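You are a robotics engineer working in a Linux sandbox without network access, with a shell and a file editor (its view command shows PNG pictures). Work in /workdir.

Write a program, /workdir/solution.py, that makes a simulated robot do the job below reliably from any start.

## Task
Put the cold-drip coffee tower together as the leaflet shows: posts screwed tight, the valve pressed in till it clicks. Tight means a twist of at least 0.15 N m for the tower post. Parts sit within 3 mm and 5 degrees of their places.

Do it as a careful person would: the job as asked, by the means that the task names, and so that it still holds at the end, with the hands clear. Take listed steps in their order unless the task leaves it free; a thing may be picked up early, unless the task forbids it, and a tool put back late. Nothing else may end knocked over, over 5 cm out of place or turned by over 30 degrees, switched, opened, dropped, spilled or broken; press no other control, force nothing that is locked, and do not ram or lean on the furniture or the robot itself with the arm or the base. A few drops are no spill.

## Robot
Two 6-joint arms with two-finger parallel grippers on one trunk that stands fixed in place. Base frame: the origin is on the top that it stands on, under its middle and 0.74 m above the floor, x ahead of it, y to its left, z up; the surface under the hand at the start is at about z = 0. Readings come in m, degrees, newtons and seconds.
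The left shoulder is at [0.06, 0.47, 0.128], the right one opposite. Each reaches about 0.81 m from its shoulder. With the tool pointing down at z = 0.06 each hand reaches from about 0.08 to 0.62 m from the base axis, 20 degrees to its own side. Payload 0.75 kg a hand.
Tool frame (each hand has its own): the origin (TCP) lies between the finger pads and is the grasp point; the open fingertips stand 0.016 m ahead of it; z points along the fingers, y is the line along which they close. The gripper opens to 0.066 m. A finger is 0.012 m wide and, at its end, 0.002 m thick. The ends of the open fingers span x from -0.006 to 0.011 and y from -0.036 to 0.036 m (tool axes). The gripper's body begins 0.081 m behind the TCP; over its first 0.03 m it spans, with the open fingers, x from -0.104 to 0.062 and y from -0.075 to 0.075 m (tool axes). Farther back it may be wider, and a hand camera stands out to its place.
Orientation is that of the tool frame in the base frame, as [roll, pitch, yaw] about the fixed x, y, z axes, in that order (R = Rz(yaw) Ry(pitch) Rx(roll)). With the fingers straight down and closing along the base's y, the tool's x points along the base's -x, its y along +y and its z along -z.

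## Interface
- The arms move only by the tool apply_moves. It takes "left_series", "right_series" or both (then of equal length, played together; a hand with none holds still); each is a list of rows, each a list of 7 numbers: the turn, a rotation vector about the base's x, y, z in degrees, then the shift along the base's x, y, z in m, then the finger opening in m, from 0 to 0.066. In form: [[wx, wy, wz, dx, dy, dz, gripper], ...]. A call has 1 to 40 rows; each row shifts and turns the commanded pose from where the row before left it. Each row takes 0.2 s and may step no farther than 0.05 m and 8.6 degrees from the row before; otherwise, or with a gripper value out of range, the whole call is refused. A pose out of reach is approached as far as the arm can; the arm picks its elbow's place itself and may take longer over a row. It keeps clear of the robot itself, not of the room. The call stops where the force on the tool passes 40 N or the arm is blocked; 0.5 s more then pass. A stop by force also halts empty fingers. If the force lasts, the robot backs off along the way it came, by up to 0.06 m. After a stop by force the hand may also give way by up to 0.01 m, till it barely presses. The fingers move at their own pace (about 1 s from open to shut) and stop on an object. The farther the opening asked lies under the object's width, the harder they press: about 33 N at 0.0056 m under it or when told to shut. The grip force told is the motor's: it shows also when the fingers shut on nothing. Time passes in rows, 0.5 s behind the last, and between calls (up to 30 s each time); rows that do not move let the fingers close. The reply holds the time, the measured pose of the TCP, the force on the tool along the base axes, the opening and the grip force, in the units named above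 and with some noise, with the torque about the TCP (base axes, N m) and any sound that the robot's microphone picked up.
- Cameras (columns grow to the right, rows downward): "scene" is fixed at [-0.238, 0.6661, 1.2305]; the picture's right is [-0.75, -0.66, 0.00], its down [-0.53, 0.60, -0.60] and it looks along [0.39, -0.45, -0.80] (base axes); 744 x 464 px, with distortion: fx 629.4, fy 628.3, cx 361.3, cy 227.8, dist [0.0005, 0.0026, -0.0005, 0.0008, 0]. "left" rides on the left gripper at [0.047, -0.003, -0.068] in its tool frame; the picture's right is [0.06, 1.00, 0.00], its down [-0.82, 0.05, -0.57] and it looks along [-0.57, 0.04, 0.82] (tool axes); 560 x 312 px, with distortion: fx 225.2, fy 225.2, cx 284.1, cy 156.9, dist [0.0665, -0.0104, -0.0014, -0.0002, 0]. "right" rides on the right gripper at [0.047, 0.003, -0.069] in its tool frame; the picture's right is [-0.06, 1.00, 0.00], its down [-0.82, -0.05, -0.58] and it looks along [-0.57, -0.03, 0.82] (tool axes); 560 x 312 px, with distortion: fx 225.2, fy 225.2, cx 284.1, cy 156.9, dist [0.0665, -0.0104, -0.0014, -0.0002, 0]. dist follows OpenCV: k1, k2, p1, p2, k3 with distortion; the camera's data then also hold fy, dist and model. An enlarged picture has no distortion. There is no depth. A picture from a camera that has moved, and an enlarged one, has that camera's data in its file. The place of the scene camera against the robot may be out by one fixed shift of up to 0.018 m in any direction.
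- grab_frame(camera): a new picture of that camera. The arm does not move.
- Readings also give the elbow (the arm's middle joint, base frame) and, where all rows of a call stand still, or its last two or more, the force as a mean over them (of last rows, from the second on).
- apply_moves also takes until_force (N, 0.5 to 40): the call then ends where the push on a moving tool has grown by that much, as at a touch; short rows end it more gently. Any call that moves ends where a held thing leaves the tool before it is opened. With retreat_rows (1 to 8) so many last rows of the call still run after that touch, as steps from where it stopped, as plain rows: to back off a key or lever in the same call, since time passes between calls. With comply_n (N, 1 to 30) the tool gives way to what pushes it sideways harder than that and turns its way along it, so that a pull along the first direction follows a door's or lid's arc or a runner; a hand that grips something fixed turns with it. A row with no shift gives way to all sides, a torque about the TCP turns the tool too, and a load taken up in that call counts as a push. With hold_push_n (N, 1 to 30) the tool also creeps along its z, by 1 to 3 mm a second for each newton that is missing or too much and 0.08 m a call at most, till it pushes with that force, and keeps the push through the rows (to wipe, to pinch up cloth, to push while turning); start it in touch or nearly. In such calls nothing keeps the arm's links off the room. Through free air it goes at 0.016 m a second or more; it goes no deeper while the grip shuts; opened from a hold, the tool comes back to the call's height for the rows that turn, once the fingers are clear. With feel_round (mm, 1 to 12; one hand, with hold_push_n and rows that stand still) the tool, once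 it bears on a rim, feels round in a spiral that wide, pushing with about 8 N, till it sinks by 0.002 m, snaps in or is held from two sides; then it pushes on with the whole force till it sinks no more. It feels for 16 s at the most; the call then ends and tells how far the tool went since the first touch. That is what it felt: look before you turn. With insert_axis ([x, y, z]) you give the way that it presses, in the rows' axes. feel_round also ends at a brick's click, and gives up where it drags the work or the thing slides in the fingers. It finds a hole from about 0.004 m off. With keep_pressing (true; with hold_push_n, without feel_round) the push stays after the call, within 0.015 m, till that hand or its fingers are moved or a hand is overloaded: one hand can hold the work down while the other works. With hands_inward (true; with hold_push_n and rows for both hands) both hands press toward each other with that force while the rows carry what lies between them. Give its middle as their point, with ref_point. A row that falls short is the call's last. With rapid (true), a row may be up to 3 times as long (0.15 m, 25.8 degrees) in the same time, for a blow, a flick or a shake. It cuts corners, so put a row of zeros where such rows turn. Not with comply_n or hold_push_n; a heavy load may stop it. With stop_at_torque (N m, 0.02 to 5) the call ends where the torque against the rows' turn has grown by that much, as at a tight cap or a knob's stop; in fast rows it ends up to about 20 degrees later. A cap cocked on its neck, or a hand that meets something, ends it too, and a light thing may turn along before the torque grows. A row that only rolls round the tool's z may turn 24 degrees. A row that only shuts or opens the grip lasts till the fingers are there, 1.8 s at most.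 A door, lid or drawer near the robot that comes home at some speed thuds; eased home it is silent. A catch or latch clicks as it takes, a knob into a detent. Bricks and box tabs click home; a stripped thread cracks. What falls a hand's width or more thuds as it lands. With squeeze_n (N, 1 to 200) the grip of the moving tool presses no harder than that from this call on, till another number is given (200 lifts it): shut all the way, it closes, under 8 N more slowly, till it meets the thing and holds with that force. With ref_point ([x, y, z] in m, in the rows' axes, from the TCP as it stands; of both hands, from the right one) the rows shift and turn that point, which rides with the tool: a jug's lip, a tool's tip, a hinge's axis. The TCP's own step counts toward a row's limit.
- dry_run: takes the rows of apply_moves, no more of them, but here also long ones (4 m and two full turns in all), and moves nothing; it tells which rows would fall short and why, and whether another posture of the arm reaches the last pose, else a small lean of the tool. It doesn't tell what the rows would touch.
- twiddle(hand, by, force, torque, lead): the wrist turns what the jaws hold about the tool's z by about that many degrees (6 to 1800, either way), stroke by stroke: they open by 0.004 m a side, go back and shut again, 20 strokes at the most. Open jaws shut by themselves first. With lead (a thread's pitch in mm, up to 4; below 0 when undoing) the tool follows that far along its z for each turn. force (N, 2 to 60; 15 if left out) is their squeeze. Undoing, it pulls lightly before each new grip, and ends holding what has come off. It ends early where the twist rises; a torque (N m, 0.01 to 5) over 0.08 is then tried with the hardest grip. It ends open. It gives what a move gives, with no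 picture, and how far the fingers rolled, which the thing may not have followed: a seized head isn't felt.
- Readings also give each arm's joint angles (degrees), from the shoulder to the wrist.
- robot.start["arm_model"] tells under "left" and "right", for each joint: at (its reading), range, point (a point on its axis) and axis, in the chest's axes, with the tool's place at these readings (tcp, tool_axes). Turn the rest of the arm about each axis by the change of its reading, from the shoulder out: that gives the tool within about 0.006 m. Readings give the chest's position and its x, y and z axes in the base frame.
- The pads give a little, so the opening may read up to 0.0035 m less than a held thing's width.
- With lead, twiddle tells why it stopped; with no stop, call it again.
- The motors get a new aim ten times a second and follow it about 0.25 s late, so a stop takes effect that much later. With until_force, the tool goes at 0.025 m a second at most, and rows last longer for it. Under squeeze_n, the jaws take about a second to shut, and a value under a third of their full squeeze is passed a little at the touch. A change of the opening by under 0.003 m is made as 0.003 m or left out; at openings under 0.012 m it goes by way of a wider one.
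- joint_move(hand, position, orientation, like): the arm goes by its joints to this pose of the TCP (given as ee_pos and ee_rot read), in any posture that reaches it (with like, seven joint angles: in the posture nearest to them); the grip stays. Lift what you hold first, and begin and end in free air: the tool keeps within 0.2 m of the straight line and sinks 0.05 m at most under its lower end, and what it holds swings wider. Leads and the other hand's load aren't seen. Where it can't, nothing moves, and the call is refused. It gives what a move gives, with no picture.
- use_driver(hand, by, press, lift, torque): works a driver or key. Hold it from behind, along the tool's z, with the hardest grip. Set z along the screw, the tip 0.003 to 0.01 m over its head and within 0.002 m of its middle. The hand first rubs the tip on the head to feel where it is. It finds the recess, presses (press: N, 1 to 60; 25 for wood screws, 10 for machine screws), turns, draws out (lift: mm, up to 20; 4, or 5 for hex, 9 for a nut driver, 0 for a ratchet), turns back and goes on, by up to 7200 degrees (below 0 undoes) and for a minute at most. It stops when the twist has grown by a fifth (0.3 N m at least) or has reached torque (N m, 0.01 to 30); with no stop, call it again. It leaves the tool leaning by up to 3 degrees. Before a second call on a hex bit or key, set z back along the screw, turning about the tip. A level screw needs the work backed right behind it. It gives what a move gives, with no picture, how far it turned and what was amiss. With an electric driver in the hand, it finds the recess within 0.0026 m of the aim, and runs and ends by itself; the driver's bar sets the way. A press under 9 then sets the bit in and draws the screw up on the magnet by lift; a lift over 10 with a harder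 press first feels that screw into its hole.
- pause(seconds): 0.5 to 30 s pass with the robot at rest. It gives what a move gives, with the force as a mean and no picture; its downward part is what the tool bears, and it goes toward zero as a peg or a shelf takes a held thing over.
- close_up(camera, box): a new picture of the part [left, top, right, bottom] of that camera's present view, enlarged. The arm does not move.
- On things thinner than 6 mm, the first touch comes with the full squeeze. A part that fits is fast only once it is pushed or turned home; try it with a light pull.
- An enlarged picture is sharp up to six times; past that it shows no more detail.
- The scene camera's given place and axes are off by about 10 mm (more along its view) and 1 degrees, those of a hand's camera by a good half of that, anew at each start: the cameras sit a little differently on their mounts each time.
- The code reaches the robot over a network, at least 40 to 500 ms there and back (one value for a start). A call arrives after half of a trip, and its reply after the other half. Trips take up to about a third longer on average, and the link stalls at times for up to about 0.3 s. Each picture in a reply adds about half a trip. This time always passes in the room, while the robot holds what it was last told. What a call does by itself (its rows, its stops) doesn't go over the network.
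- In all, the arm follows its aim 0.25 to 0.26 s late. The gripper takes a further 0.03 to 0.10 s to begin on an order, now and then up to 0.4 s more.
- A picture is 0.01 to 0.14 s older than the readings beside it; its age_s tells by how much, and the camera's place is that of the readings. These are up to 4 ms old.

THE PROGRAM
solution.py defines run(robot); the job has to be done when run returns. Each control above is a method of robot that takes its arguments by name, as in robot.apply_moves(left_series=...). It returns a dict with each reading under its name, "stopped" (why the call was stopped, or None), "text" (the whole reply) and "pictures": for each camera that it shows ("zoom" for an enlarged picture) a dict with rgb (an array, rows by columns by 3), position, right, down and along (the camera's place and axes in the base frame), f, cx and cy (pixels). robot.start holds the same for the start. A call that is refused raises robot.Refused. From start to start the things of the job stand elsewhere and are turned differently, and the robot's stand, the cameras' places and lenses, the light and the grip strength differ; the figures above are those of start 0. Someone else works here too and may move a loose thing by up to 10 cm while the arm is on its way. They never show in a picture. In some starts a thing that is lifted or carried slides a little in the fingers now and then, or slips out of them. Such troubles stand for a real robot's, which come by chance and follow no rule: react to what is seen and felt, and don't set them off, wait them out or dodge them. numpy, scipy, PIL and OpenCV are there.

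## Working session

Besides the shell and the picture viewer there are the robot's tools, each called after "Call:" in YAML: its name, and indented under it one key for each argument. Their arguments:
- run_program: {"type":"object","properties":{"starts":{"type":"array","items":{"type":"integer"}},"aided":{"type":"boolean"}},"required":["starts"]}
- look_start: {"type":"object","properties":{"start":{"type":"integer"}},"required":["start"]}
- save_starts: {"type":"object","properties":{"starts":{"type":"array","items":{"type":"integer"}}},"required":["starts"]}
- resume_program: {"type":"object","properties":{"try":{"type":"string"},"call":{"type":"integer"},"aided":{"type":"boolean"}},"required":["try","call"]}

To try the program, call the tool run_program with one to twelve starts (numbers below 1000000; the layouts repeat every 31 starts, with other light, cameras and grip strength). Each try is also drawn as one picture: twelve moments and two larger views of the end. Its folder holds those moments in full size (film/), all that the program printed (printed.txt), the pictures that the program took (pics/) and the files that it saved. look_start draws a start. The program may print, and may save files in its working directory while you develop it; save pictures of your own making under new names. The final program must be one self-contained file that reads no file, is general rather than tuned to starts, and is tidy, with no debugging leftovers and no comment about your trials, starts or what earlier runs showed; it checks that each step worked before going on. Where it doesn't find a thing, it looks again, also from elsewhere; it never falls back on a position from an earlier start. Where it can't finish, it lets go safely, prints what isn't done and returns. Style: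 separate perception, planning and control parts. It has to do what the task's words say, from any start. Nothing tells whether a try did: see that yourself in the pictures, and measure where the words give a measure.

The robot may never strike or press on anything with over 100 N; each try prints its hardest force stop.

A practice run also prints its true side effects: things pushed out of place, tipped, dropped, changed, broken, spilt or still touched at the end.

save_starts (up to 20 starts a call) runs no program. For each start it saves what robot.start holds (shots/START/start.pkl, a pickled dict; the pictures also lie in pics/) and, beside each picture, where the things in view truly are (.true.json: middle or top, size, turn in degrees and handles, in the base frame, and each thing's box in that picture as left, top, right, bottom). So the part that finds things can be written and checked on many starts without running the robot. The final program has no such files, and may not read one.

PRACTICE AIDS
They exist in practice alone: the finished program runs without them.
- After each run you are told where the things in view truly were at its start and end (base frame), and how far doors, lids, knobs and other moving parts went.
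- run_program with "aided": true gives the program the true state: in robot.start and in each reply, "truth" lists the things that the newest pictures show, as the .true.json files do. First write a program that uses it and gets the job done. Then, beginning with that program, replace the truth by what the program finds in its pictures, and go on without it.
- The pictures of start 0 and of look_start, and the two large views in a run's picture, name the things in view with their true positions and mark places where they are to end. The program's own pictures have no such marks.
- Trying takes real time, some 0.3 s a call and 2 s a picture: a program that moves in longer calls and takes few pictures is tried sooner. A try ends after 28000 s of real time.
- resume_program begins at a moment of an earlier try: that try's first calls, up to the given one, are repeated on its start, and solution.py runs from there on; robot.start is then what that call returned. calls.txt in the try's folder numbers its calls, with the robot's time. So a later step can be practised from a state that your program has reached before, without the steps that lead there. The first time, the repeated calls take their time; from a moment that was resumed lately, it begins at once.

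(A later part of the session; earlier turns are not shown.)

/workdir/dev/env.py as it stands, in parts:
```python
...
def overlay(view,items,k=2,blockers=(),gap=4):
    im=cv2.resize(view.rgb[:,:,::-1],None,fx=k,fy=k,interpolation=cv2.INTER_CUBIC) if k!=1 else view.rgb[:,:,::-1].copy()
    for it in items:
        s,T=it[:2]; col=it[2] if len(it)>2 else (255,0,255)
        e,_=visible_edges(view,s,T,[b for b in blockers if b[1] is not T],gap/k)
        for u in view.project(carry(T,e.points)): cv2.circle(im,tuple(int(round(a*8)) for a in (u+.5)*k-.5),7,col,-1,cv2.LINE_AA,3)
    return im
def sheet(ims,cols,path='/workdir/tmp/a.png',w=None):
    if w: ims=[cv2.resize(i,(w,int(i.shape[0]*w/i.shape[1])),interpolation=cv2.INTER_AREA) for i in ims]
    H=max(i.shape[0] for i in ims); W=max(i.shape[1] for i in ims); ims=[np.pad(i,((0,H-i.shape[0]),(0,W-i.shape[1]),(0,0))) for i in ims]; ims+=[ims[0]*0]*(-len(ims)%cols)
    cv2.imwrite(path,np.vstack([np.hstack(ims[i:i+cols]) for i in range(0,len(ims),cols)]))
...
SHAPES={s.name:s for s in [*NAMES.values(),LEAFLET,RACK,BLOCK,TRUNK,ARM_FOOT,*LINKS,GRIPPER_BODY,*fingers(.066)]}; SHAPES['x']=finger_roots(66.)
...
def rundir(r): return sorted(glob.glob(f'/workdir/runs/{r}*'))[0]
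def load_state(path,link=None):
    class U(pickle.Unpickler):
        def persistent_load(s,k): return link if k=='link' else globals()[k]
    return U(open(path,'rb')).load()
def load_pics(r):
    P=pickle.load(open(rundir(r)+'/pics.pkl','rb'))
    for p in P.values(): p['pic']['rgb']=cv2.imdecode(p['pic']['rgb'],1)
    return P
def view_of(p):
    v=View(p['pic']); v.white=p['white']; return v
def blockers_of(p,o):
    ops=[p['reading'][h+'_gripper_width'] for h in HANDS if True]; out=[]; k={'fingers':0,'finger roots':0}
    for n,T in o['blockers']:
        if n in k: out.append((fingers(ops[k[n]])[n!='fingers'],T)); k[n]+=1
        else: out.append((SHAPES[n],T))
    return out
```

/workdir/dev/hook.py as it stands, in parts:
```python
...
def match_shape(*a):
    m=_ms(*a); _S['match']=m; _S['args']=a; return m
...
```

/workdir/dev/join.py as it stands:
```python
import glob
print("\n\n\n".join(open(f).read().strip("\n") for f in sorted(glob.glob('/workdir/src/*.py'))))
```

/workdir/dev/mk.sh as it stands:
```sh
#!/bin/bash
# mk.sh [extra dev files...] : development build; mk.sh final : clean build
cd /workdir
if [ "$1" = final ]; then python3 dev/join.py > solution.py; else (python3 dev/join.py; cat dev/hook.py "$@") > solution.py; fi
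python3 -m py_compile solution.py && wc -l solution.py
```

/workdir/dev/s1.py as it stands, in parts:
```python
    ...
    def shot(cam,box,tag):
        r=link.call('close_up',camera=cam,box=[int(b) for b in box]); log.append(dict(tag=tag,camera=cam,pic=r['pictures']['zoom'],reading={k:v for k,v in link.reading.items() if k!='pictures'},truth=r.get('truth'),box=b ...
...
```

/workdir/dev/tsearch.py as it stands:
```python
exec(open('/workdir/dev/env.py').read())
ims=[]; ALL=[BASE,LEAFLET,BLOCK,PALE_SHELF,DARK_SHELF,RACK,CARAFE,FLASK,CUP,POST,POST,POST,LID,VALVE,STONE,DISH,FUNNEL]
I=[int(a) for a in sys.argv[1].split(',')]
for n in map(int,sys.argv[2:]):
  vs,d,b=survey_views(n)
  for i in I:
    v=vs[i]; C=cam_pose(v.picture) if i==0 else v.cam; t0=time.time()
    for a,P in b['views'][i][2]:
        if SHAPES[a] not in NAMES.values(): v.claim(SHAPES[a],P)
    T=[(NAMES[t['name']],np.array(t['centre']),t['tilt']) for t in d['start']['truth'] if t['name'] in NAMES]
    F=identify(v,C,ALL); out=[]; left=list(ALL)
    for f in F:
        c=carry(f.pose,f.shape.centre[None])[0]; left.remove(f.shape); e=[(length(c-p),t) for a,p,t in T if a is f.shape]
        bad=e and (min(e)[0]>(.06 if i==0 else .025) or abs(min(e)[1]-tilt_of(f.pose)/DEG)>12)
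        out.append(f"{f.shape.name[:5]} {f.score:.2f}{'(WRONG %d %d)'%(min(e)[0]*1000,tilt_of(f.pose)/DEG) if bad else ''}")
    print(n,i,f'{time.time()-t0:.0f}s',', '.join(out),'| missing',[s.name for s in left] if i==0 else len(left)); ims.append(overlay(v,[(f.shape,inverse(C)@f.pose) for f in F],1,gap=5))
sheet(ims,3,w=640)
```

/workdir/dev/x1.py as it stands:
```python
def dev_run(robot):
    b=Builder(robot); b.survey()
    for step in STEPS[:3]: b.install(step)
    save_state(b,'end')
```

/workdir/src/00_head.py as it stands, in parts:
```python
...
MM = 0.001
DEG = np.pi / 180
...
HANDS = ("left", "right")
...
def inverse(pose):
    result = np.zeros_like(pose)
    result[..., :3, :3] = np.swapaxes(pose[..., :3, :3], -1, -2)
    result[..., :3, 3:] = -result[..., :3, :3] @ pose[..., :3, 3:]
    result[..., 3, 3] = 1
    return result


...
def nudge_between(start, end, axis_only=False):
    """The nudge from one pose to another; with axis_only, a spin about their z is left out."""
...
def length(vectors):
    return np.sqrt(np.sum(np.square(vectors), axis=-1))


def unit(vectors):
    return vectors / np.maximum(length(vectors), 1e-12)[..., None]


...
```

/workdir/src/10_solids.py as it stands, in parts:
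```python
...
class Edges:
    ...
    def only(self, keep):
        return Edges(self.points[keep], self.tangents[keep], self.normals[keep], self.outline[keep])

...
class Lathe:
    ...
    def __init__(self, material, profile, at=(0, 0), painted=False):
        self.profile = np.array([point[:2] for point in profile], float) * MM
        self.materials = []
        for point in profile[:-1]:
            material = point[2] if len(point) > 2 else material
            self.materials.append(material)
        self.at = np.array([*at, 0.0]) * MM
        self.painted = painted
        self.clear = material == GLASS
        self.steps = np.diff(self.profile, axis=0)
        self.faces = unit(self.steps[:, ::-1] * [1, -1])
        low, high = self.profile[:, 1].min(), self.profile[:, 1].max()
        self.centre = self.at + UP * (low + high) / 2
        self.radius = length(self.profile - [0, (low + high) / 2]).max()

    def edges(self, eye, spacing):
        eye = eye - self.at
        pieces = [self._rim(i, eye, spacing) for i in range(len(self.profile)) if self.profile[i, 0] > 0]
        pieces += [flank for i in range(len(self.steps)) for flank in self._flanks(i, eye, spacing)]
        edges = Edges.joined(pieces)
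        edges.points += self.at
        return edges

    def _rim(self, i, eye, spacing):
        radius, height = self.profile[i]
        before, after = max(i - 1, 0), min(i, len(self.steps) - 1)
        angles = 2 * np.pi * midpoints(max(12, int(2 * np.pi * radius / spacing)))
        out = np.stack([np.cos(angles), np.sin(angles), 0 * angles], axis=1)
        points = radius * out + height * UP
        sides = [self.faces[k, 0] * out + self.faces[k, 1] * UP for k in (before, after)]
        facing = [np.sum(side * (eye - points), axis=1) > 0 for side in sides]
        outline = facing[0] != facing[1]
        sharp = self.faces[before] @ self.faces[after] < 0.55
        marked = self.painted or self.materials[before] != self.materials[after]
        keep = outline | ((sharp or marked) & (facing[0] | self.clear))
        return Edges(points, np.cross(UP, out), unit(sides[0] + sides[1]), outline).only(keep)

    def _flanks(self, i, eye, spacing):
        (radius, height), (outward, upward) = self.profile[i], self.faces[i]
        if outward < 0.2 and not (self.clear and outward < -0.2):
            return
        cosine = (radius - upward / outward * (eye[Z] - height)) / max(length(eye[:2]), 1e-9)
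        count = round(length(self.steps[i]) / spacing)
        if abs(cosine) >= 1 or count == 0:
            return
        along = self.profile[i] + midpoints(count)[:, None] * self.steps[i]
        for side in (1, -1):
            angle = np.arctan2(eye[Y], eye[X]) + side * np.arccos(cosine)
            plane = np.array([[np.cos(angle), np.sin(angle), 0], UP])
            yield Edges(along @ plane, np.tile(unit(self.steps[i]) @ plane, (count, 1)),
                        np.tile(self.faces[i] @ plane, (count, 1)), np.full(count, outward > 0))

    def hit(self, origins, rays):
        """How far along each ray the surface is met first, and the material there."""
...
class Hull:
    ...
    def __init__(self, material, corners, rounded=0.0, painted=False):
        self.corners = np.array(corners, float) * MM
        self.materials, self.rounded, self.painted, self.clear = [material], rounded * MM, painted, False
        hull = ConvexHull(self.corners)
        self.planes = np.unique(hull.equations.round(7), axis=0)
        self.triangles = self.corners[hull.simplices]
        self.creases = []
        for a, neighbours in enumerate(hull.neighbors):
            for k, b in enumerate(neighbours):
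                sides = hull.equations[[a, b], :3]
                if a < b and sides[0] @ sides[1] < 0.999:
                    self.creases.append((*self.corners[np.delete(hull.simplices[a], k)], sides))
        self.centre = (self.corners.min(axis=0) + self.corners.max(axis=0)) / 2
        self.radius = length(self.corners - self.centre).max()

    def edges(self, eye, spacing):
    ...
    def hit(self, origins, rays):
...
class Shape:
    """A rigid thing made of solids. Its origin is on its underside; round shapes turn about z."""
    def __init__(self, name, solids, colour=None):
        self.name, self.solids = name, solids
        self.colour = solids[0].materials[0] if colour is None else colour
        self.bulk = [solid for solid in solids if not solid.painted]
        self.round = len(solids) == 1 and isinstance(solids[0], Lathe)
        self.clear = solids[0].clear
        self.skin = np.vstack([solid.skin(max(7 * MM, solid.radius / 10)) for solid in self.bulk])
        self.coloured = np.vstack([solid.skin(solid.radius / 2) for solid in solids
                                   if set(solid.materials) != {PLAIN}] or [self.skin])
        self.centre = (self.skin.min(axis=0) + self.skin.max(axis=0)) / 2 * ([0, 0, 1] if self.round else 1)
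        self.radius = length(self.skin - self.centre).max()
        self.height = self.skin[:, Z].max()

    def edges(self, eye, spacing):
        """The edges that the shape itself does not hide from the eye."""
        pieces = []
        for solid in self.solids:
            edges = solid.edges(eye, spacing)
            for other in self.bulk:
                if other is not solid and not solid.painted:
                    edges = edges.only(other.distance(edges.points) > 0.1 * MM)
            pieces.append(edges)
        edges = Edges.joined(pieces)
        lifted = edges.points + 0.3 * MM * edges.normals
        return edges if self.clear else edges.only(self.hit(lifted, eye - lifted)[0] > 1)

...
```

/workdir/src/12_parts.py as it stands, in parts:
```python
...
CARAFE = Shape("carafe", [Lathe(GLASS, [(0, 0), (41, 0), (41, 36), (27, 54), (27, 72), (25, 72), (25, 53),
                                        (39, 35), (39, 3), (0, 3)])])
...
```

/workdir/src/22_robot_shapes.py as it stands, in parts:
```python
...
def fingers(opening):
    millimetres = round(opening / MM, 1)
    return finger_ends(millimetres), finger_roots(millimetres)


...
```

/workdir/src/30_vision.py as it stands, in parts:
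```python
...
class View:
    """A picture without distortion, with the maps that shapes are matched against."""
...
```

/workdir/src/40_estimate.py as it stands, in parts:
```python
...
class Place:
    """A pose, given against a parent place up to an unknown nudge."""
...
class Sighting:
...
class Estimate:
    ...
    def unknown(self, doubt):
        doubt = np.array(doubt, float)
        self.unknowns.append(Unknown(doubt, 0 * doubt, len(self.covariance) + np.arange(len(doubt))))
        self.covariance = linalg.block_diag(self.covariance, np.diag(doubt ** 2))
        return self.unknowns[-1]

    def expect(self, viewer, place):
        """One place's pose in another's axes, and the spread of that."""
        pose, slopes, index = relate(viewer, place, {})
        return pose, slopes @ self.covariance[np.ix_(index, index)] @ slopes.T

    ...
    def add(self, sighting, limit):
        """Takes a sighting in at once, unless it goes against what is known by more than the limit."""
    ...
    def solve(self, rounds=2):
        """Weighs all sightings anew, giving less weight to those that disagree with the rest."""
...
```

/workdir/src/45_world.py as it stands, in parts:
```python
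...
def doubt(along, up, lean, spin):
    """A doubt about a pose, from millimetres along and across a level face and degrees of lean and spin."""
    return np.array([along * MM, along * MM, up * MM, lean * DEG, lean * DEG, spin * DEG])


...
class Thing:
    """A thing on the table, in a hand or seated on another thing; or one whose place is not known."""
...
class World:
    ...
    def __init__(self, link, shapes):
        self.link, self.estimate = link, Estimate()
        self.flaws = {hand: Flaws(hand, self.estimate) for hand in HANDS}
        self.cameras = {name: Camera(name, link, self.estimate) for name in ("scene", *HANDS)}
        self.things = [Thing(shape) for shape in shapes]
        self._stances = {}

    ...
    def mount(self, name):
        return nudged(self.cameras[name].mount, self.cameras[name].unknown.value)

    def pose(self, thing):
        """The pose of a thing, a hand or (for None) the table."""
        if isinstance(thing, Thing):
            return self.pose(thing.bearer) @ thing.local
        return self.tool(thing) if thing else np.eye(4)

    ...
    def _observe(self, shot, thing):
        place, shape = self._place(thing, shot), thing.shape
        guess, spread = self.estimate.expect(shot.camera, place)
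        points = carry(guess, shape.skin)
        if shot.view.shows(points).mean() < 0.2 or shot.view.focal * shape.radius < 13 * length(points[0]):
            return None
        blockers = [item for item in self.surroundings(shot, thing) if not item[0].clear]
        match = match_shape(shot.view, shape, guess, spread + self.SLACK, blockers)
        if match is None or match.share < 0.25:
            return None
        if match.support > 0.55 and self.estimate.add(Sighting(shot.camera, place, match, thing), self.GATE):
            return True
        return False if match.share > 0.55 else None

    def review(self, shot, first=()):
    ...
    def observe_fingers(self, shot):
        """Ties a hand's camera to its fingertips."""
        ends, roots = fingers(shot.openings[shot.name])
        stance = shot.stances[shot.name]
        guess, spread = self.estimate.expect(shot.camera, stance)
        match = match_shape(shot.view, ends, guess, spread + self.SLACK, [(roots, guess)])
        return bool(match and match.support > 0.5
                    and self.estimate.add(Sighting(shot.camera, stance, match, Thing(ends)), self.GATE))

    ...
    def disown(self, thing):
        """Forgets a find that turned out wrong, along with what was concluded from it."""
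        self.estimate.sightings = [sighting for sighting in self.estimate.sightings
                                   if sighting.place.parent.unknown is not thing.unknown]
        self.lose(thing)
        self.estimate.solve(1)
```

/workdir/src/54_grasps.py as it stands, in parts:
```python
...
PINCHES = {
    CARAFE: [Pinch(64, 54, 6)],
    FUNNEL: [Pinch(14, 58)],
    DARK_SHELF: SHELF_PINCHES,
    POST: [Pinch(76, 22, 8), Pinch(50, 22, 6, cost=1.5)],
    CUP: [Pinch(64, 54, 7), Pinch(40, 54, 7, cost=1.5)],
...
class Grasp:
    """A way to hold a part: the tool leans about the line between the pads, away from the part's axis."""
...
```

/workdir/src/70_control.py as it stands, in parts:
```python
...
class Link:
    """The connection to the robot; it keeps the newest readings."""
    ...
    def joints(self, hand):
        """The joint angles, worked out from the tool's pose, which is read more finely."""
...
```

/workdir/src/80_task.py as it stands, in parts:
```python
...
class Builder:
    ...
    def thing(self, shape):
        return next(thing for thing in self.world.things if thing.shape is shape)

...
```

View /workdir/tmp/a.png

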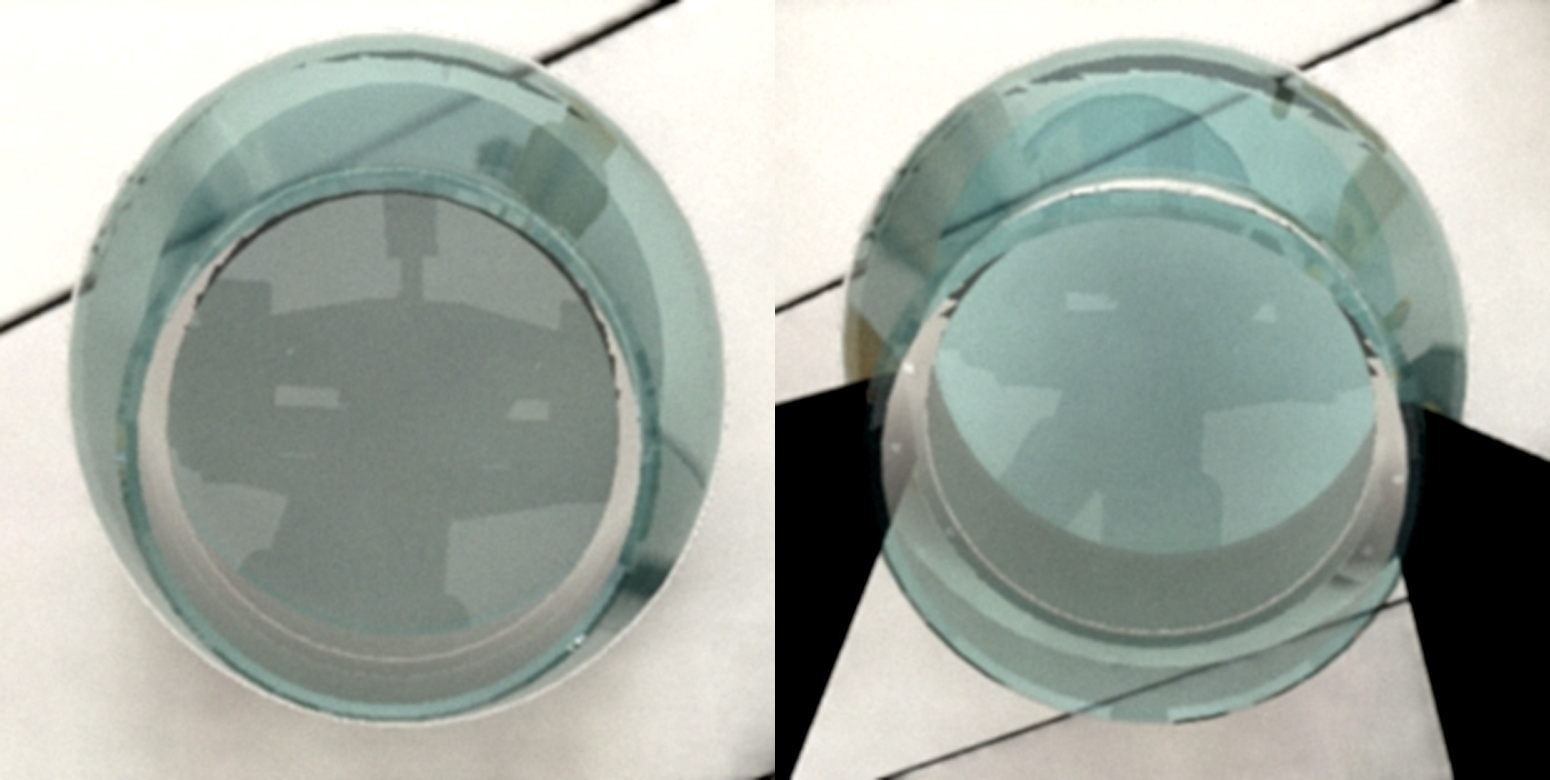

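```bash
cd /workdir && cat > dev/t8.py <<'EOF'
exec(open('/workdir/dev/env.py').read())
import json
cases=[]
for r in ('013_start0','013_start14'):
    P=load_pics(r); b=load_state(sorted(glob.glob(rundir(r)+'/state_*.pkl'))[-1]); w=b.world; E=w.estimate
    E.sightings=[s for s in E.sightings if not s.thing.shape.clear or True]; E.solve(2)
    ST=list(dict.fromkeys(s.camera for s in E.sightings if s.camera.parent is not None)); L=Link.__new__(Link)
    for n,p in P.items():
        if p['name']=='scene': continue
        L.reading=p['reading']; q=L.joints(p['name']); c=min(ST,key=lambda c:length(c.parent.q-q))
        if length(c.parent.q-q)>1e-3: continue
        for o in {o['shape']:o for o in p['obs']}.values():
            s=SHAPES[o['shape']]
            if s.clear: cases.append((s,view_of(p),inverse(c.pose)@w.pose(b.thing(s)),blockers_of(p,o)))
def test(tag):
    out={}
    for s,v,g,bl in cases:
        m=match_shape(v,s,g,np.diag(doubt(2,2,1.5,1.5))**2,bl)
        if m and m.share>.5:
            e=nudge_between(g,m.pose,True); d=unit(g[:3,3]); r=m.weights@nudge_between(m.pose,g,True)-m.pull
            out.setdefault(s.name,[]).append([m.support,length(e[:3]-d*(e[:3]@d))*1000,e[:3]@d*1000,length(e[3:])/DEG,r@r])
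    for k,a in out.items(): a=np.array(a); print(tag,k,len(a),'supp',np.percentile(a[:,0],[5,50]),'lat',np.percentile(a[:,1],[50,90]),'depth',np.percentile(a[:,2],[10,50,90]),'tilt',np.percentile(a[:,3],[50,90]),'misfit',np.percentile(a[:,4],[50,90]))
test('clear')
old=Shape.edges
def opaque(self,eye,spacing):
    e=old(self,eye,spacing); lifted=e.points+0.3*MM*e.normals
    return e.only(self.hit(lifted,eye-lifted)[0]>1)
Shape.edges=opaque; test('opaque')
z=json.load(open(rundir('012')+'/pics/059_zoom.json')); z['rgb']=cv2.imread(rundir('012')+'/pics/059_zoom.png')[:,:,::-1].copy(); v=View(z)
b=load_state(rundir('012')+'/state_34.pkl'); M=b.world.mount('left'); g=inverse(M)@inverse(Grasp(PINCHES[CARAFE][0],-10,150).tool); bl=[(f,inverse(M)) for f in fingers(.0519)]; ims=[]
for f in (old,opaque):
    Shape.edges=f; m=match_shape(v,CARAFE,g,np.diag(doubt(2,2,3,3))**2,bl); e=nudge_between(g,m.pose,True); print(m.support,e[:3]*1000,e[3:]/DEG); ims.append(overlay(v,[(CARAFE,m.pose)],3,bl,gap=12)[:,400:1300])
sheet(ims,2,w=750)
EOF
python3 dev/t8.py
```

```text
clear flask 39 supp [0.61 0.71] lat [0.85 1.96] depth [0.03 0.83 1.7 ] tilt [0.85 1.64] misfit [13.38 47.55]
clear cup 37 supp [0.58 0.78] lat [0.49 1.09] depth [-1.45 -0.25  0.61] tilt [0.79 1.41] misfit [ 9.18 41.9 ]
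clear carafe 53 supp [0.69 0.79] lat [0.65 1.3 ] depth [-1.69 -0.1   1.24] tilt [0.97 2.36] misfit [17.01 49.35]
opaque carafe 53 supp [0.75 0.85] lat [0.78 1.72] depth [-0.09  0.84  1.86] tilt [0.83 1.62] misfit [16.27 46.8 ]
opaque flask 39 supp [0.76 0.86] lat [0.81 1.69] depth [0.24 1.07 1.87] tilt [1.09 1.47] misfit [13.   38.93]
opaque cup 32 supp [0.73 0.9 ] lat [0.62 1.55] depth [-1.93 -0.07  0.54] tilt [0.47 1.13] misfit [11.46 40.19]
0.47241507509175806 [ 0.16  0.47 -0.47] [0.08 0.06 0.03]
0.7236106867771852 [ 0.14  1.19 -1.31] [-0.04  0.11  0.05]
```

View /workdir/tmp/a.png

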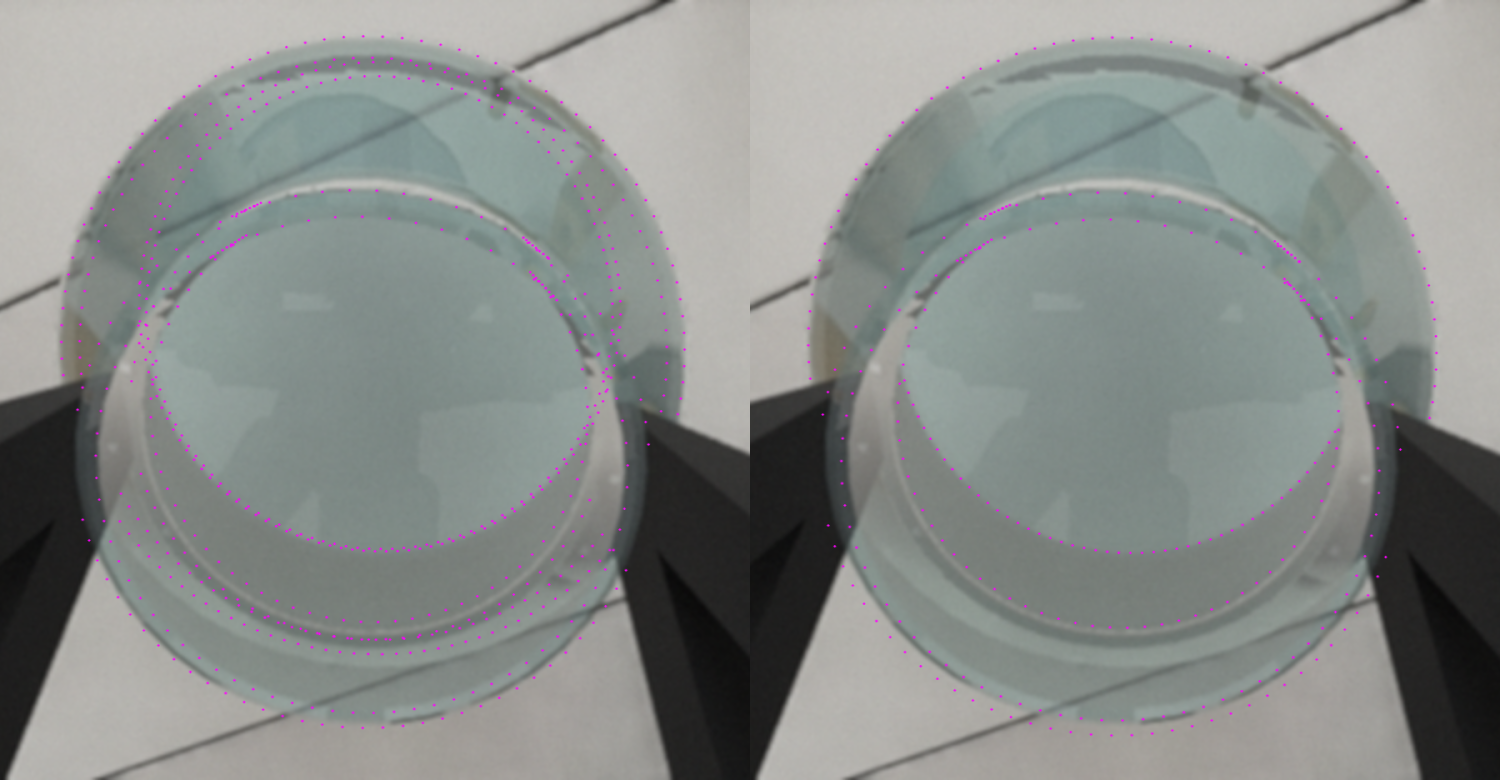

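```bash
cd /workdir && python3 - <<'EOF'
p='src/10_solids.py'; s=open(p).read()
s=s.replace("return edges if self.clear else edges.only(self.hit(lifted, eye - lifted)[0] > 1)","return edges.only(self.hit(lifted, eye - lifted)[0] > 1)")
s=s.replace("keep = outline | ((sharp or marked) & (facing[0] | self.clear))","keep = outline | ((sharp or marked) & facing[0])")
s=s.replace("if outward < 0.2 and not (self.clear and outward < -0.2):","if outward < 0.2:")
s=s.replace("np.full(count, outward > 0))","np.full(count, True))")
s=s.replace("        self.clear = material == GLASS\n","")
s=s.replace("self.materials, self.rounded, self.painted, self.clear = [material], rounded * MM, painted, False","self.materials, self.rounded, self.painted = [material], rounded * MM, painted")
s=s.replace("self.clear = solids[0].clear","self.clear = self.colour == GLASS")
open(p,'w').write(s)
p='src/45_world.py'; s=open(p).read()
s=s.replace('''        self.things = [Thing(shape) for shape in shapes]
''','''        self.finger_errors = {hand: self.estimate.unknown(doubt(0.5, 1.2, 0.5, 0.5)) for hand in HANDS}
        self.things = [Thing(shape) for shape in shapes]
''')
s=s.replace('''        stance = shot.stances[shot.name]
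        guess, spread = self.estimate.expect(shot.camera, stance)
''','''        place = Place(shot.stances[shot.name], np.eye(4), self.finger_errors[shot.name])
        guess, spread = self.estimate.expect(shot.camera, place)
''').replace("Sighting(shot.camera, stance, match, Thing(ends))","Sighting(shot.camera, place, match, Thing(ends))")
s=s.replace('''        match = match_shape(shot.view, shape, guess, spread + self.SLACK, blockers)
        if match is None or match.share < 0.25:
            return None
        if match.support > 0.55 and self.estimate.add(Sighting(shot.camera, place, match, thing), self.GATE):
            return True
        return False if match.share > 0.55 else None
''','''        for slack in (self.SLACK, 30 * self.SLACK):
            match = match_shape(shot.view, shape, guess, spread + slack, blockers)
            if match is None or match.share < 0.25:
                return None
            if match.support > 0.55 and self.estimate.add(Sighting(shot.camera, place, match, thing), self.GATE):
                return True
            if match.share < 0.55:
                return None
        return False
''')
s=s.replace("if sighting.place.parent.unknown is not thing.unknown]","if sighting.thing is not thing]")
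open(p,'w').write(s)
EOF
dev/mk.sh dev/x1.py; python3 dev/tsearch.py 0 0 2 4 5 2>&1 | cut -c1-400
```

```text
2287 solution.py
0 0 13s block 1.05, dark  1.02, base 0.96, leafl 0.82, pale  0.81, rack 0.82, valve 1.16, filte 1.10, sprin 1.08, lid 1.04, post 1.04, post 1.03, post 1.03, cup 1.03, flask 1.03, funne 1.02, caraf 0.99 | missing []
2 0 16s dark  1.08, pale  1.08, block 1.05, base 0.99, rack 0.87, leafl 0.75, valve 1.18, post 1.14, funne 1.09, post 1.09, lid 1.09, post 1.06, filte 1.06, sprin 1.04, flask 1.03(WRONG 361 1), cup 0.96, caraf 0.92 | missing []
4 0 15s dark  0.98, base 0.94, block 1.07, pale  0.68, filte 1.10, post 1.04, lid 1.03, valve 1.01, cup 1.00, flask 0.99, caraf 1.01, post 0.98, sprin 0.96, post 0.92 | missing ['leaflet', 'rack', 'funnel']
5 0 14s pale  1.11, block 0.95, base 0.94, leafl 0.82, post 1.18, post 1.14, caraf 1.10, funne 1.06, filte 1.05(WRONG 61 1), sprin 1.05, post 1.04, lid 1.03, cup 0.94, flask 0.91(WRONG 217 2), valve 0.88 | missing ['dark shelf', 'rack']
```

Call:
run_program:
  starts: [0,14]
  aided: true

```text
start 0: the program ran to its end; ended at 251 s after 132 calls; force stops 0; side effects: none; picture: runs/014_start0/film.png
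truly, at the start (base frame, m): coffee tower base middle [0.187, -0.078, 0.073], turned 87.0 degrees; coffee carafe middle [0.338, 0.053, 0.036], turned 118.0 degrees; carafe funnel middle [0.009, 0.15, 0.01], turned -9.0 degrees; dark tower shelf middle [0.23, 0.29, 0.018], turned -90.0 degrees; pale tower shelf middle [0.368, 0.373, 0.015], turned 77.0 degrees; grounds cup middle [0.511, -0.364, 0.037], turned -118.0 degrees; filter stone middle [0.259, -0.37, 0.022], turned -27.0 degrees; sprinkler dish middle [0.423, -0.497, 0.01], turned -168.0 degrees; water flask middle [0.219, -0.476, 0.04], turned -95.0 degrees; flask lid middle [0.509, -0.139, 0.014], turned 76.0 degrees; tower post middle [0.105, -0.206, 0.05], turned -84.0 degrees; tower post middle [0.284, -0.24, 0.05], turned -70.0 degrees; tower post middle [0.164, -0.241, 0.05], turned -111.0 degrees; drip valve middle [0.403, -0.062, 0.02], turned 23.0 degrees; leaflet middle [0.556, 0.289, 0.133], turned -91.0 degrees
truly, at the end (base frame, m): coffee tower base middle [0.187, -0.078, 0.073], turned 87.0 degrees; coffee carafe middle [0.2, -0.079, 0.06], turned 2.0 degrees; carafe funnel middle [0.2, -0.079, 0.099], turned -91.0 degrees; dark tower shelf middle [0.175, -0.078, 0.13], turned 87.0 degrees; pale tower shelf middle [0.368, 0.373, 0.015], turned 77.0 degrees; grounds cup middle [0.511, -0.364, 0.037], turned -118.0 degrees; filter stone middle [0.259, -0.37, 0.022], turned -27.0 degrees; sprinkler dish middle [0.423, -0.497, 0.01], turned -168.0 degrees; water flask middle [0.219, -0.476, 0.04], turned -95.0 degrees; flask lid middle [0.509, -0.139, 0.014], turned 76.0 degrees; tower post middle [0.105, -0.206, 0.05], turned -84.0 degrees; tower post middle [0.284, -0.24, 0.05],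 turned -70.0 degrees; tower post middle [0.164, -0.241, 0.05], turned -111.0 degrees; drip valve middle [0.403, -0.062, 0.02], turned 23.0 degrees
real 220s, in calls 188s, calls 132, cwd /workdir/runs/014_start0

start 14: the program ran to its end; ended at 249 s after 127 calls; force stops 0; side effects: none; picture: runs/014_start14/film.png
truly, at the start (base frame, m): coffee tower base middle [0.237, -0.08, 0.073], turned -88.0 degrees; coffee carafe middle [0.366, 0.122, 0.036], turned -28.0 degrees; carafe funnel middle [0.383, -0.121, 0.01], turned 171.0 degrees; dark tower shelf middle [0.163, 0.237, 0.013], turned 82.0 degrees; pale tower shelf middle [0.363, 0.321, 0.018], turned -85.0 degrees; grounds cup middle [0.306, -0.309, 0.037], turned 179.0 degrees; filter stone middle [0.219, -0.338, 0.022], turned 166.0 degrees; sprinkler dish middle [0.515, -0.432, 0.01], turned 110.0 degrees; water flask middle [0.498, -0.212, 0.04], turned -59.0 degrees; flask lid middle [0.287, -0.429, 0.014], turned -59.0 degrees; tower post middle [0.108, -0.15, 0.05], turned -105.0 degrees; tower post middle [0.195, -0.244, 0.05], turned -106.0 degrees; tower post middle [0.206, -0.406, 0.05], turned -55.0 degrees; drip valve middle [0.606, -0.209, 0.02], turned 130.0 degrees; leaflet middle [0.591, 0.178, 0.133], turned -86.0 degrees
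truly, at the end (base frame, m): coffee tower base middle [0.237, -0.08, 0.073], turned -88.0 degrees; coffee carafe middle [0.223, -0.08, 0.06], turned -176.0 degrees; carafe funnel middle [0.224, -0.081, 0.099], turned -158.0 degrees; dark tower shelf middle [0.249, -0.08, 0.13], turned -88.0 degrees; pale tower shelf middle [0.363, 0.321, 0.018], turned -85.0 degrees; grounds cup middle [0.306, -0.309, 0.037], turned 179.0 degrees; filter stone middle [0.219, -0.338, 0.022], turned 166.0 degrees; sprinkler dish middle [0.515, -0.432, 0.01], turned 110.0 degrees; water flask middle [0.498, -0.212, 0.04], turned -59.0 degrees; flask lid middle [0.287, -0.429, 0.014], turned -59.0 degrees; tower post middle [0.108, -0.15, 0.05], turned -105.0 degrees; tower post middle [0.195, -0.244, 0.05], turned -106.0 degrees; tower post middle [0.206, -0.406, 0.05], turned -55.0 degrees; drip valve middle [0.606, -0.209, 0.02], turned 130.0 degrees; leaflet middle [0.591, 0.178, 0.133], turned -86.0 degrees
real 218s, in calls 179s, calls 127, cwd /workdir/runs/014_start14
```

```bash
cd /workdir/runs/014_start0 && sed -n '/STATE step 0/,$p' log.txt | cut -c1-260
```

```text
[34 98s 81] STATE step 0 carafe
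[34 98s 82]   take left carafe 64 (0, 0) lean -10 yaw 165
[35 100s 83]       grip 66.0 -> 66.0 0.0
[36 107s 87]       travel left [-60.6  20.5  71.8   5.4  80.5 132.2] err [-1.  -1.5 -1.3]
[37 107s 88]    shot left f466 0.1s carafe:Y 0.85/0.97/5 | err[ 1.  -5.4  0.2] tilt 0.2/0
[37 107s 88]    fingers True 0.64 11
[38 110s 89]       glide  [-1.8 -0.1 -1.1] [-0.1  0.3 -0.6] F [0.2, -1.6, 2.7] T [0.13, 0.1, -0.05] z 117.0
[39 111s 90]       glide  [ 0.2  0.1 -1.2] [ 0.4  0.2 -0.1] F [-2.7, 4.8, -1.0] T [-0.02, 0.03, -0.03] z 116.8
[40 111s 90]    shot left f466 0.1s carafe:Y 0.72/1.00/7 | err[-0.1 -5.6  0.6] tilt 0.4/0
[41 113s 91]       glide  [-0.7 -0.1  1.3] [-0.   0.2 -0.3] F [1.0, -0.5, 1.1] T [0.14, 0.12, 0.0] z 91.0
[42 114s 92]       glide  [ 0.8  1.  -1.1] [ 0.4 -0.1  0.2] F [-0.3, 0.4, 2.2] T [0.11, 0.07, 0.02] z 88.7
[43 116s 93]       glide  [ 1.2  0.1 -1.2] [ 0.2 -0.2  0.1] F [2.9, -4.5, -0.8] T [0.08, 0.04, 0.01] z 88.6
[44 117s 94]       glide  [ 1.1  0.2 -1.1] [ 0.2 -0.2  0.1] F [3.8, -6.2, -0.7] T [-0.01, 0.02, 0.01] z 88.7
[45 118s 94]       glide  [-0.8  0.6 -2. ] [-0.   0.3  0.2] F [3.8, -6.3, -0.9] T [0.13, 0.01, 0.04] z 87.7
[46 120s 95]       glide touch [-0.8 -0.5  2.1] [-0.4  0.1  0.1] F [0.3, -0.3, 3.1] T [0.13, 0.13, 0.05] z 76.1
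[47 121s 97]       grip 0 -> 51.5 32.8
[47 121s 97]   taken, opening 0.0515
[48 123s 98]       glide  [ 0.2  0.6 -2.8] [ 0.2 -0.   0.4] F [0.7, 0.0, -4.7] T [-0.15, -0.12, 0.0] z 113.0
[49 123s 99]    shot left f340 0.1s carafe:Y 0.74/0.95/1 | err[ 0.6 -4.4  1.9] tilt 0.4/0
[49 123s 99]   in hand [0.6 0.2 0.8] [ 0.2 -0.   0. ]
[51 134s 109]       travel left [ -71.8   43.1   34.6  -10.7   95.8 -124.3] err [-0.6 -1.7  3.6]
[52 134s 109]    shot left f336 0.1s carafe:Y 0.62/0.95/3, base:Y 0.70/0.74/1 | err[ 0.7 -3.  -0.7] tilt 0.3/0
[52 134s 109]   in hand [0.4 0.2 2.6] [ 0.2 -0.7  0. ]
[53 135s 111]       glide  [-0.1  0.5 -6.1] [ 0.5 -0.1 -0.1] F [3.0, -9.1, 0.4] T [0.07, -0.01, -0.01] z 171.2
[54 138s 113]       glide  [ 0.9  0.8 -1. ] [ 0.2  0.1 -0.2] F [3.2, -12.7, 0.0] T [0.16, 0.03, -0.03] z 112.9
[55 138s 114]    shot left f345 0.1s carafe:Y 0.63/0.95/0, base:Y 0.63/0.47/3 | err[ 0.2 -3.1 -0.1] tilt 0.2/0
[55 138s 114]   in hand [0.4 0.1 2.7] [ 0.3 -0.9  0.1]
[56 138s 115]    shot scene f2480 0.1s base:Y 0.72/0.79/8, carafe:? 0.95/0.27/67, post:Y 0.94/1.00/13, post:Y 0.91/1.00/13, valve:Y 0.93/1.00/5 | err[ 0.2 -3.1 -0.1] tilt 0.2/0
[57 140s 116]       glide  [1.  0.1 1.1] [ 0.1 -0.1  0.2] F [3.6, -11.1, -0.1] T [0.19, 0.03, -0.04] z 109.5
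[58 142s 118]       glide  [0.9 0.1 1.2] [-0.  -0.2  0.2] F [4.1, -10.2, -0.6] T [0.15, 0.0, -0.03] z 109.6
[59 143s 119]       glide  [-0.2 -0.1  1.5] [-0.2  0.1 -0.1] F [-0.7, 6.7, -0.8] T [0.16, 0.0, 0.0] z 109.9
[60 144s 120]       glide  [-0.4 -0.2 -0.9] [-0.   0.2 -0.2] F [-3.3, 10.7, -2.9] T [0.01, 0.03, -0.05] z 107.5
[61 145s 121]       glide  [ 0.8 -0.6  1.2] [-0.1 -0.1 -0.1] F [-0.6, 1.3, -4.3] T [-0.19, -0.01, 0.02] z 109.6
[62 146s 122]       glide touch [-0.6 -0.3 -0.3] [ 0.1 -0.1 -0.1] F [5.2, -11.1, 0.0] T [0.12, 0.09, -0.01] z 106.3
[63 147s 123]       glide touch [-0.4 -0.3  2.2] [-0.1 -0.1 -0.1] F [3.0, -10.4, 0.6] T [0.18, 0.1, 0.0] z 105.8
[64 148s 124]       glide touch [-0.  -0.4  1.9] [ 0.1  0.  -0.1] F [-1.4, 3.8, -0.3] T [0.01, -0.04, 0.01] z 102.5
[65 150s 125]       glide touch [ 0.4 -0.   4.5] [-0.1  0.  -0.1] F [4.1, -8.8, 4.1] T [0.2, 0.26, -0.09] z 102.1
[65 150s 125]   lowered to 2.2
[66 150s 126]    shot left f347 0.1s carafe:Y 0.64/0.95/0, base:Y 0.63/0.42/1 | err[ 0.5 -3.  -0.8] tilt 0.4/1
[66 150s 126]   in hand [0.4 0.1 2.6] [ 0.4 -0.7  0.1]
[67 151s 127]       grip 60.0 -> 59.5 0.0
[68 154s 128]       glide  [ 0.1 -0.1 -0.3] [-0.3 -0.  -0.2] F [-4.5, 10.6, -2.6] T [-0.18, -0.05, -0.02] z 149.4
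[69 154s 129]    shot left f510 0.1s carafe:Y 0.65/1.00/0, base:Y 0.55/0.41/2 | err[ 0.2 -3.6 -1.1] tilt 0.4/0
[70 154s 130]    shot scene f3770 0.1s carafe:Y 0.78/0.53/42, base:Y 0.72/0.75/6, post:Y 0.94/0.60/8 | err[-0.1 -4.5  0.8] tilt 0.3/0
[70 154s 130] STATE step 1 funnel
[70 154s 131]   take left funnel 14 (0, 0) lean 10 yaw 45
[71 157s 132]       grip 66.0 -> 66.0 0.1
[72 163s 135]       travel left [-103.8    4.6  103.8    3.2   79.4 -148.1] err [0.5 0.9 0.7]
[73 163s 135]    shot left f516 0.1s funnel:Y 0.79/1.00/6 | err[ 1.8 -1.9  0.3] tilt 0.1/0
[73 163s 135]    fingers True 0.8 2
[74 166s 137]       glide  [-1.2 -0.8  1.1] [-0.1  0.  -0. ] F [-0.6, -1.0, 2.8] T [0.15, -0.01, 0.02] z 70.9
[75 166s 138]    shot left f535 0.1s funnel:Y 0.78/1.00/4 | err[ 2.  -1.8  0.6] tilt 0.1/0
[76 168s 140]       glide  [-0.7  0.7  0.9] [-0.1  0.1 -0.1] F [-0.6, -0.9, 2.7] T [0.11, -0.03, 0.05] z 42.5
[77 170s 141]       glide  [-0.5  1.2 -1.4] [ 0.2  0.  -0. ] F [1.0, 3.7, 1.2] T [0.02, 0.04, 0.01] z 40.2
[78 171s 142]       glide  [ 0.8  0.6 -1.1] [ 0.1 -0.2  0.1] F [-0.5, 0.9, -4.3] T [-0.1, -0.01, -0.01] z 40.4
[79 172s 142]       glide  [ 0.2  0.2 -0.3] [0.1 0.  0. ] F [-0.4, -0.8, -3.4] T [-0.08, -0.01, 0.01] z 41.3
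[80 173s 143]       glide touch [-0.5 -0.3  1. ] [-0.1 -0.1 -0.2] F [-0.7, -0.1, 3.1] T [0.17, -0.01, 0.01] z 26.8
[81 175s 144]       grip 0 -> 56.4 33.6
[81 175s 144]   taken, opening 0.0564
[82 177s 146]       glide  [ 0.9  0.6 -1.9] [-0.1 -0.3  0.4] F [0.8, -0.2, -4.5] T [-0.16, -0.03, -0.04] z 64.2
[83 177s 147]    shot left f442 0.1s funnel:Y 0.79/0.95/0 | err[ 1.7 -1.2  0.6] tilt 0.4/0
[83 177s 147]   in hand [ 0.1  0.1 -0.6] [-0.1  0.4  0. ]
[84 183s 152]       travel left [-77.4  41.8  34.9   4.4  94.5 -37.1] err [ 0.1 -0.4  2.8]
[85 183s 153]    shot left f440 0.2s funnel:Y 0.72/0.95/0, base:? 0.63/0.11, post:Y 0.93/0.41/4, post:Y 0.75/0.46/11, lid:? 0.53/0.37, carafe:? 0.74/0.13 | err[ 0.1 -4.2  1.7] tilt 0.3/0
[85 183s 153]   in hand [ 0.2  0.1 -0.6] [-0.   0.4  0. ]
[86 185s 154]       glide  [0.3 0.2 0.1] [ 0.2 -0.1  0. ] F [-3.3, 11.9, -4.5] T [-0.2, -0.03, 0.01] z 188.5
[87 188s 157]       glide  [-0.6  0.8 -1.8] [ 0.1  0.2 -0.4] F [2.4, -12.5, 1.4] T [0.19, -0.01, 0.0] z 126.8
[88 188s 158]    shot left f440 0.1s funnel:Y 0.72/0.95/0, base:? 0.71/0.12, post:Y 1.00/0.33/2, carafe:? 0.78/0.12 | err[ 0.3 -3.9  2.1] tilt 0.4/0
[88 188s 158]   in hand [ 0.2  0.1 -0.6] [-0.1  0.4  0. ]
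[89 188s 159]    shot scene f3766 0.1s funnel:Y 0.72/0.27/13, carafe:? 0.87/0.22, base:Y 0.66/0.44/2, post:Y 0.92/0.82/13, post:Y 0.95/0.26/7 | err[ 0.1 -3.8  2. ] tilt 0.3/0
[90 190s 160]       glide  [0.3 0.2 0.7] [ 0.1 -0.2  0. ] F [-1.6, 5.5, -0.3] T [0.01, 0.05, 0.02] z 123.7
[91 191s 161]       glide touch [ 0.3  0.4 -0.9] [ 0.4  0.  -0.1] F [-2.4, 9.2, -1.8] T [-0.08, -0.01, 0.05] z 119.8
[92 192s 163]       glide touch [-0.1 -1.2  0. ] [-0.   0.2  0. ] F [2.5, -11.2, 0.6] T [0.16, 0.09, 0.03] z 117.8
[93 194s 164]       glide touch [-0.2 -1.   0.5] [-0.   0.2 -0. ] F [2.1, -12.1, 2.0] T [0.17, 0.04, -0.01] z 115.3
[94 195s 165]       glide touch [-0.3 -0.7  3.6] [-0.4  0.1 -0.1] F [3.0, -11.8, 2.4] T [0.18, 0.09, 0.03] z 115.4
[94 195s 165]   lowered to 1.8
[95 195s 166]    shot left f437 0.1s funnel:Y 0.72/0.95/0, base:? 0.71/0.12, post:Y 0.97/0.34/5, carafe:? 0.74/0.09 | err[-0.2 -3.8  1.6] tilt 0.4/0
[95 195s 166]   in hand [ 0.4  0.1 -0.6] [-0.1  0.4  0. ]
[96 197s 167]       grip 64.0 -> 64.3 0.1
[97 199s 169]       glide  [-0.2 -0.   0.6] [-0.1 -0.1  0.2] F [-2.1, 11.6, -4.0] T [-0.17, -0.03, -0.01] z 166.3
[98 199s 170]    shot left f474 0.2s funnel:Y 0.57/0.97/5, base:? 0.81/0.20, carafe:? 0.88/0.09 | err[-0.6 -4.   1.1] tilt 6.9/0
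[99 199s 171]    shot scene f3766 0.2s funnel:N 0.66/0.60/182, base:Y 0.71/0.42/2, post:Y 0.91/1.00/15, post:Y 0.95/0.36/4, carafe:? 0.76/0.07 | err[-0.6 -4.   1.1] tilt 6.9/0
[99 199s 171] STATE step 2 dark shelf
[99 199s 171]   take left dark shelf 8 (26, 0) lean 10 yaw 180
[100 202s 172]       grip 66.0 -> 64.3 0.0
[101 208s 176]       travel left [ -60.    -9.2  118.5    2.5   78.5 -149.6] err [ 0.4 -0.8  0. ]
[102 208s 177]    shot left f377 0.1s dark s:Y 0.71/0.81/0, pale s:? 1.00/0.05 | err[ 2.8 -4.   0.5] tilt 0.2/0
[102 208s 177]    fingers True 0.77 2
[103 212s 179]       glide  [-0.8  0.1  0.4] [-0.2 -0.2 -0.1] F [-0.7, -0.6, 3.1] T [0.12, 0.11, 0.03] z 77.5
[104 212s 179]    shot left f300 0.1s dark s:Y 0.67/0.72/0 | err[ 2.7 -3.7  0.6] tilt 0.3/0
[105 214s 180]       glide  [ 0.7 -0.5 -0.1] [0.1 0.3 0.2] F [-0.3, 0.3, 2.9] T [0.19, 0.08, 0.01] z 48.7
[106 215s 181]       glide  [ 0.5 -0.4 -0.5] [-0.  -0.  -0.1] F [3.2, -4.4, -1.2] T [0.16, 0.08, 0.01] z 48.3
[107 217s 182]       glide touch [-0.   0.4  2.1] [-0.   0.1  0. ] F [-0.9, -1.0, 4.0] T [0.13, 0.12, 0.0] z 35.1
[108 219s 183]       grip 0 -> 54.1 32.4
[108 219s 183]   taken, opening 0.0541
[109 221s 185]       glide  [-1.4  2.1 -1.5] [0.4 0.1 0.4] F [0.9, 0.1, -4.8] T [-0.18, -0.13, 0.0] z 73.3
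[110 221s 186]    shot left f248 0.1s dark s:Y 0.78/0.61/1, pale s:? 1.00/0.06 | err[ 2.2 -4.5  1.5] tilt 0.3/0
[110 221s 186]   in hand [ 1.7 -0.   0.6] [0.9 0.2 0. ]
[111 228s 194]       travel left [-73.4  31.5  53.6  -4.7  84.2  21. ] err [ 0.6 -0.3  1.2]
[112 228s 194]    shot left f248 0.2s dark s:Y 0.79/0.61/0, base:? 0.84/0.11, post:Y 0.77/0.47/1, valve:Y 0.94/0.46/4, flask:Y 0.87/0.73/8 | err[-0.2 -3.   2. ] tilt 0.2/1
[112 228s 194]   in hand [1.6 0.  0.4] [0.8 0.2 0. ]
[113 230s 196]       glide  [ 0.2 -1.1 -0.5] [ 0.  -0.1 -0.1] F [3.0, -11.5, 0.5] T [0.2, 0.01, 0.0] z 174.3
[114 230s 197]    shot left f248 0.2s dark s:Y 0.77/0.61/0, base:? 0.80/0.10, post:? 0.97/0.15, post:Y 0.78/0.48/2, filter:? 0.93/0.18, valve:Y 0.97/0.37/3, flask:Y 0.89/0.76/4 | err[ 0.5 -3.8  1.4] tilt 0.2/0
[114 230s 197]   in hand [1.5 0.1 0.5] [ 1.   0.2 -0.1]
[115 230s 198]    shot scene f2199 0.3s base:Y 0.65/0.62/1, dark s:Y 0.72/0.53/4, post:Y 0.95/1.00/3, post:Y 0.90/1.00/5, valve:Y 0.94/1.00/1, funnel:Y 0.74/0.40/3, lid:Y 0.81/0.37/2, carafe:? 0.83/0.06 | err[ 0.3 -3.9  1.3] tilt 0.1/0
[116 232s 200]       glide  [0.2 0.1 2.3] [-0.1  0.1 -0.1] F [2.5, -9.9, 0.9] T [0.21, 0.05, -0.02] z 171.6
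[117 233s 201]       glide  [ 0.1  0.4 -2.7] [0.  0.1 0. ] F [0.7, -0.1, -3.8] T [-0.15, -0.03, 0.01] z 166.6
[118 235s 202]       glide  [-0.7  0.1 -2.3] [ 0.1 -0.  -0. ] F [-0.6, 3.4, -0.1] T [0.06, 0.04, -0.03] z 167.0
[119 236s 203]       glide  [-0.7 -0.  -2.2] [ 0.1 -0.1 -0. ] F [-2.7, 5.7, -3.4] T [-0.07, -0.02, 0.03] z 167.1
[120 237s 204]       glide  [-0.6 -0.4 -0.9] [-0.  -0.1 -0. ] F [-2.2, 6.8, -4.3] T [-0.13, 0.02, 0.04] z 168.4
[121 238s 206]       glide touch [0.5 0.5 2.4] [-0.1  0.2  0.2] F [2.9, -10.0, 4.1] T [0.02, 0.14, -0.1] z 167.8
[122 239s 207]       glide touch [ 0.3  0.9 -0.1] [0.1 0.2 0.1] F [2.0, -2.6, 1.5] T [0.14, -0.02, -0.03] z 162.3
[123 240s 208]       glide touch [0.4 0.4 1.4] [0.  0.1 0.1] F [0.4, -1.9, 1.8] T [0.2, 0.0, -0.02] z 160.8
[124 242s 209]       glide touch [0.1 0.8 0.7] [0.1 0.2 0.2] F [-0.3, -2.1, 2.0] T [0.19, 0.02, 0.01] z 152.1
[125 243s 210]       glide touch [-0.1  1.1 -1.3] [0.2 0.2 0.2] F [1.3, -3.6, 1.0] T [0.24, 0.02, 0.0] z 147.1
[126 244s 212]       glide touch [0.  0.8 1.4] [0.1 0.3 0.2] F [1.5, -3.8, 8.7] T [0.43, 0.18, -0.05] z 146.8
[127 246s 214]       glide touch [0.2 0.5 2.4] [-0.2  0.2 -0. ] F [2.6, -4.4, 12.3] T [0.35, 0.46, -0.15] z 146.7
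[127 246s 214]   lowered to -0.1
[128 246s 215]    shot left f248 0.2s dark s:Y 0.77/0.55/0, base:? 0.80/0.10, post:Y 0.75/0.40/6, post:Y 0.83/0.64/3, filter:Y 0.95/0.57/7, flask:Y 0.88/0.57/12 | err[ 0.4 -3.   2. ] tilt 0.5/0
[128 246s 215]   in hand [1.5 0.  0.4] [ 0.9  0.5 -0.1]
[129 247s 217]       grip 62.0 -> 62.1 0.1
[130 250s 218]       glide  [-0.5  0.2  3.6] [-0.4 -0.  -0. ] F [-3.3, 9.6, -4.2] T [-0.16, -0.04, -0.01] z 197.9
[131 250s 219]    shot left f327 0.2s dark s:Y 0.67/0.73/1, base:? 0.74/0.12, post:Y 0.79/0.37/3, post:Y 0.90/0.83/4, post:Y 0.90/1.00/11, filter:Y 0.93/1.00/22 | err[ 0.  -4.2  2.2] tilt 0.5/0
[132 250s 220]    shot scene f3722 0.1s dark s:Y 0.68/0.76/11, base:Y 0.76/0.29/11, post:Y 0.89/1.00/10, post:Y 0.94/0.46/4, funnel:? 0.84/0.15, carafe:? 0.92/0.05 | err[-0.2 -3.9  1.9] tilt 0.3/0
[132 250s 220] STATE end
```

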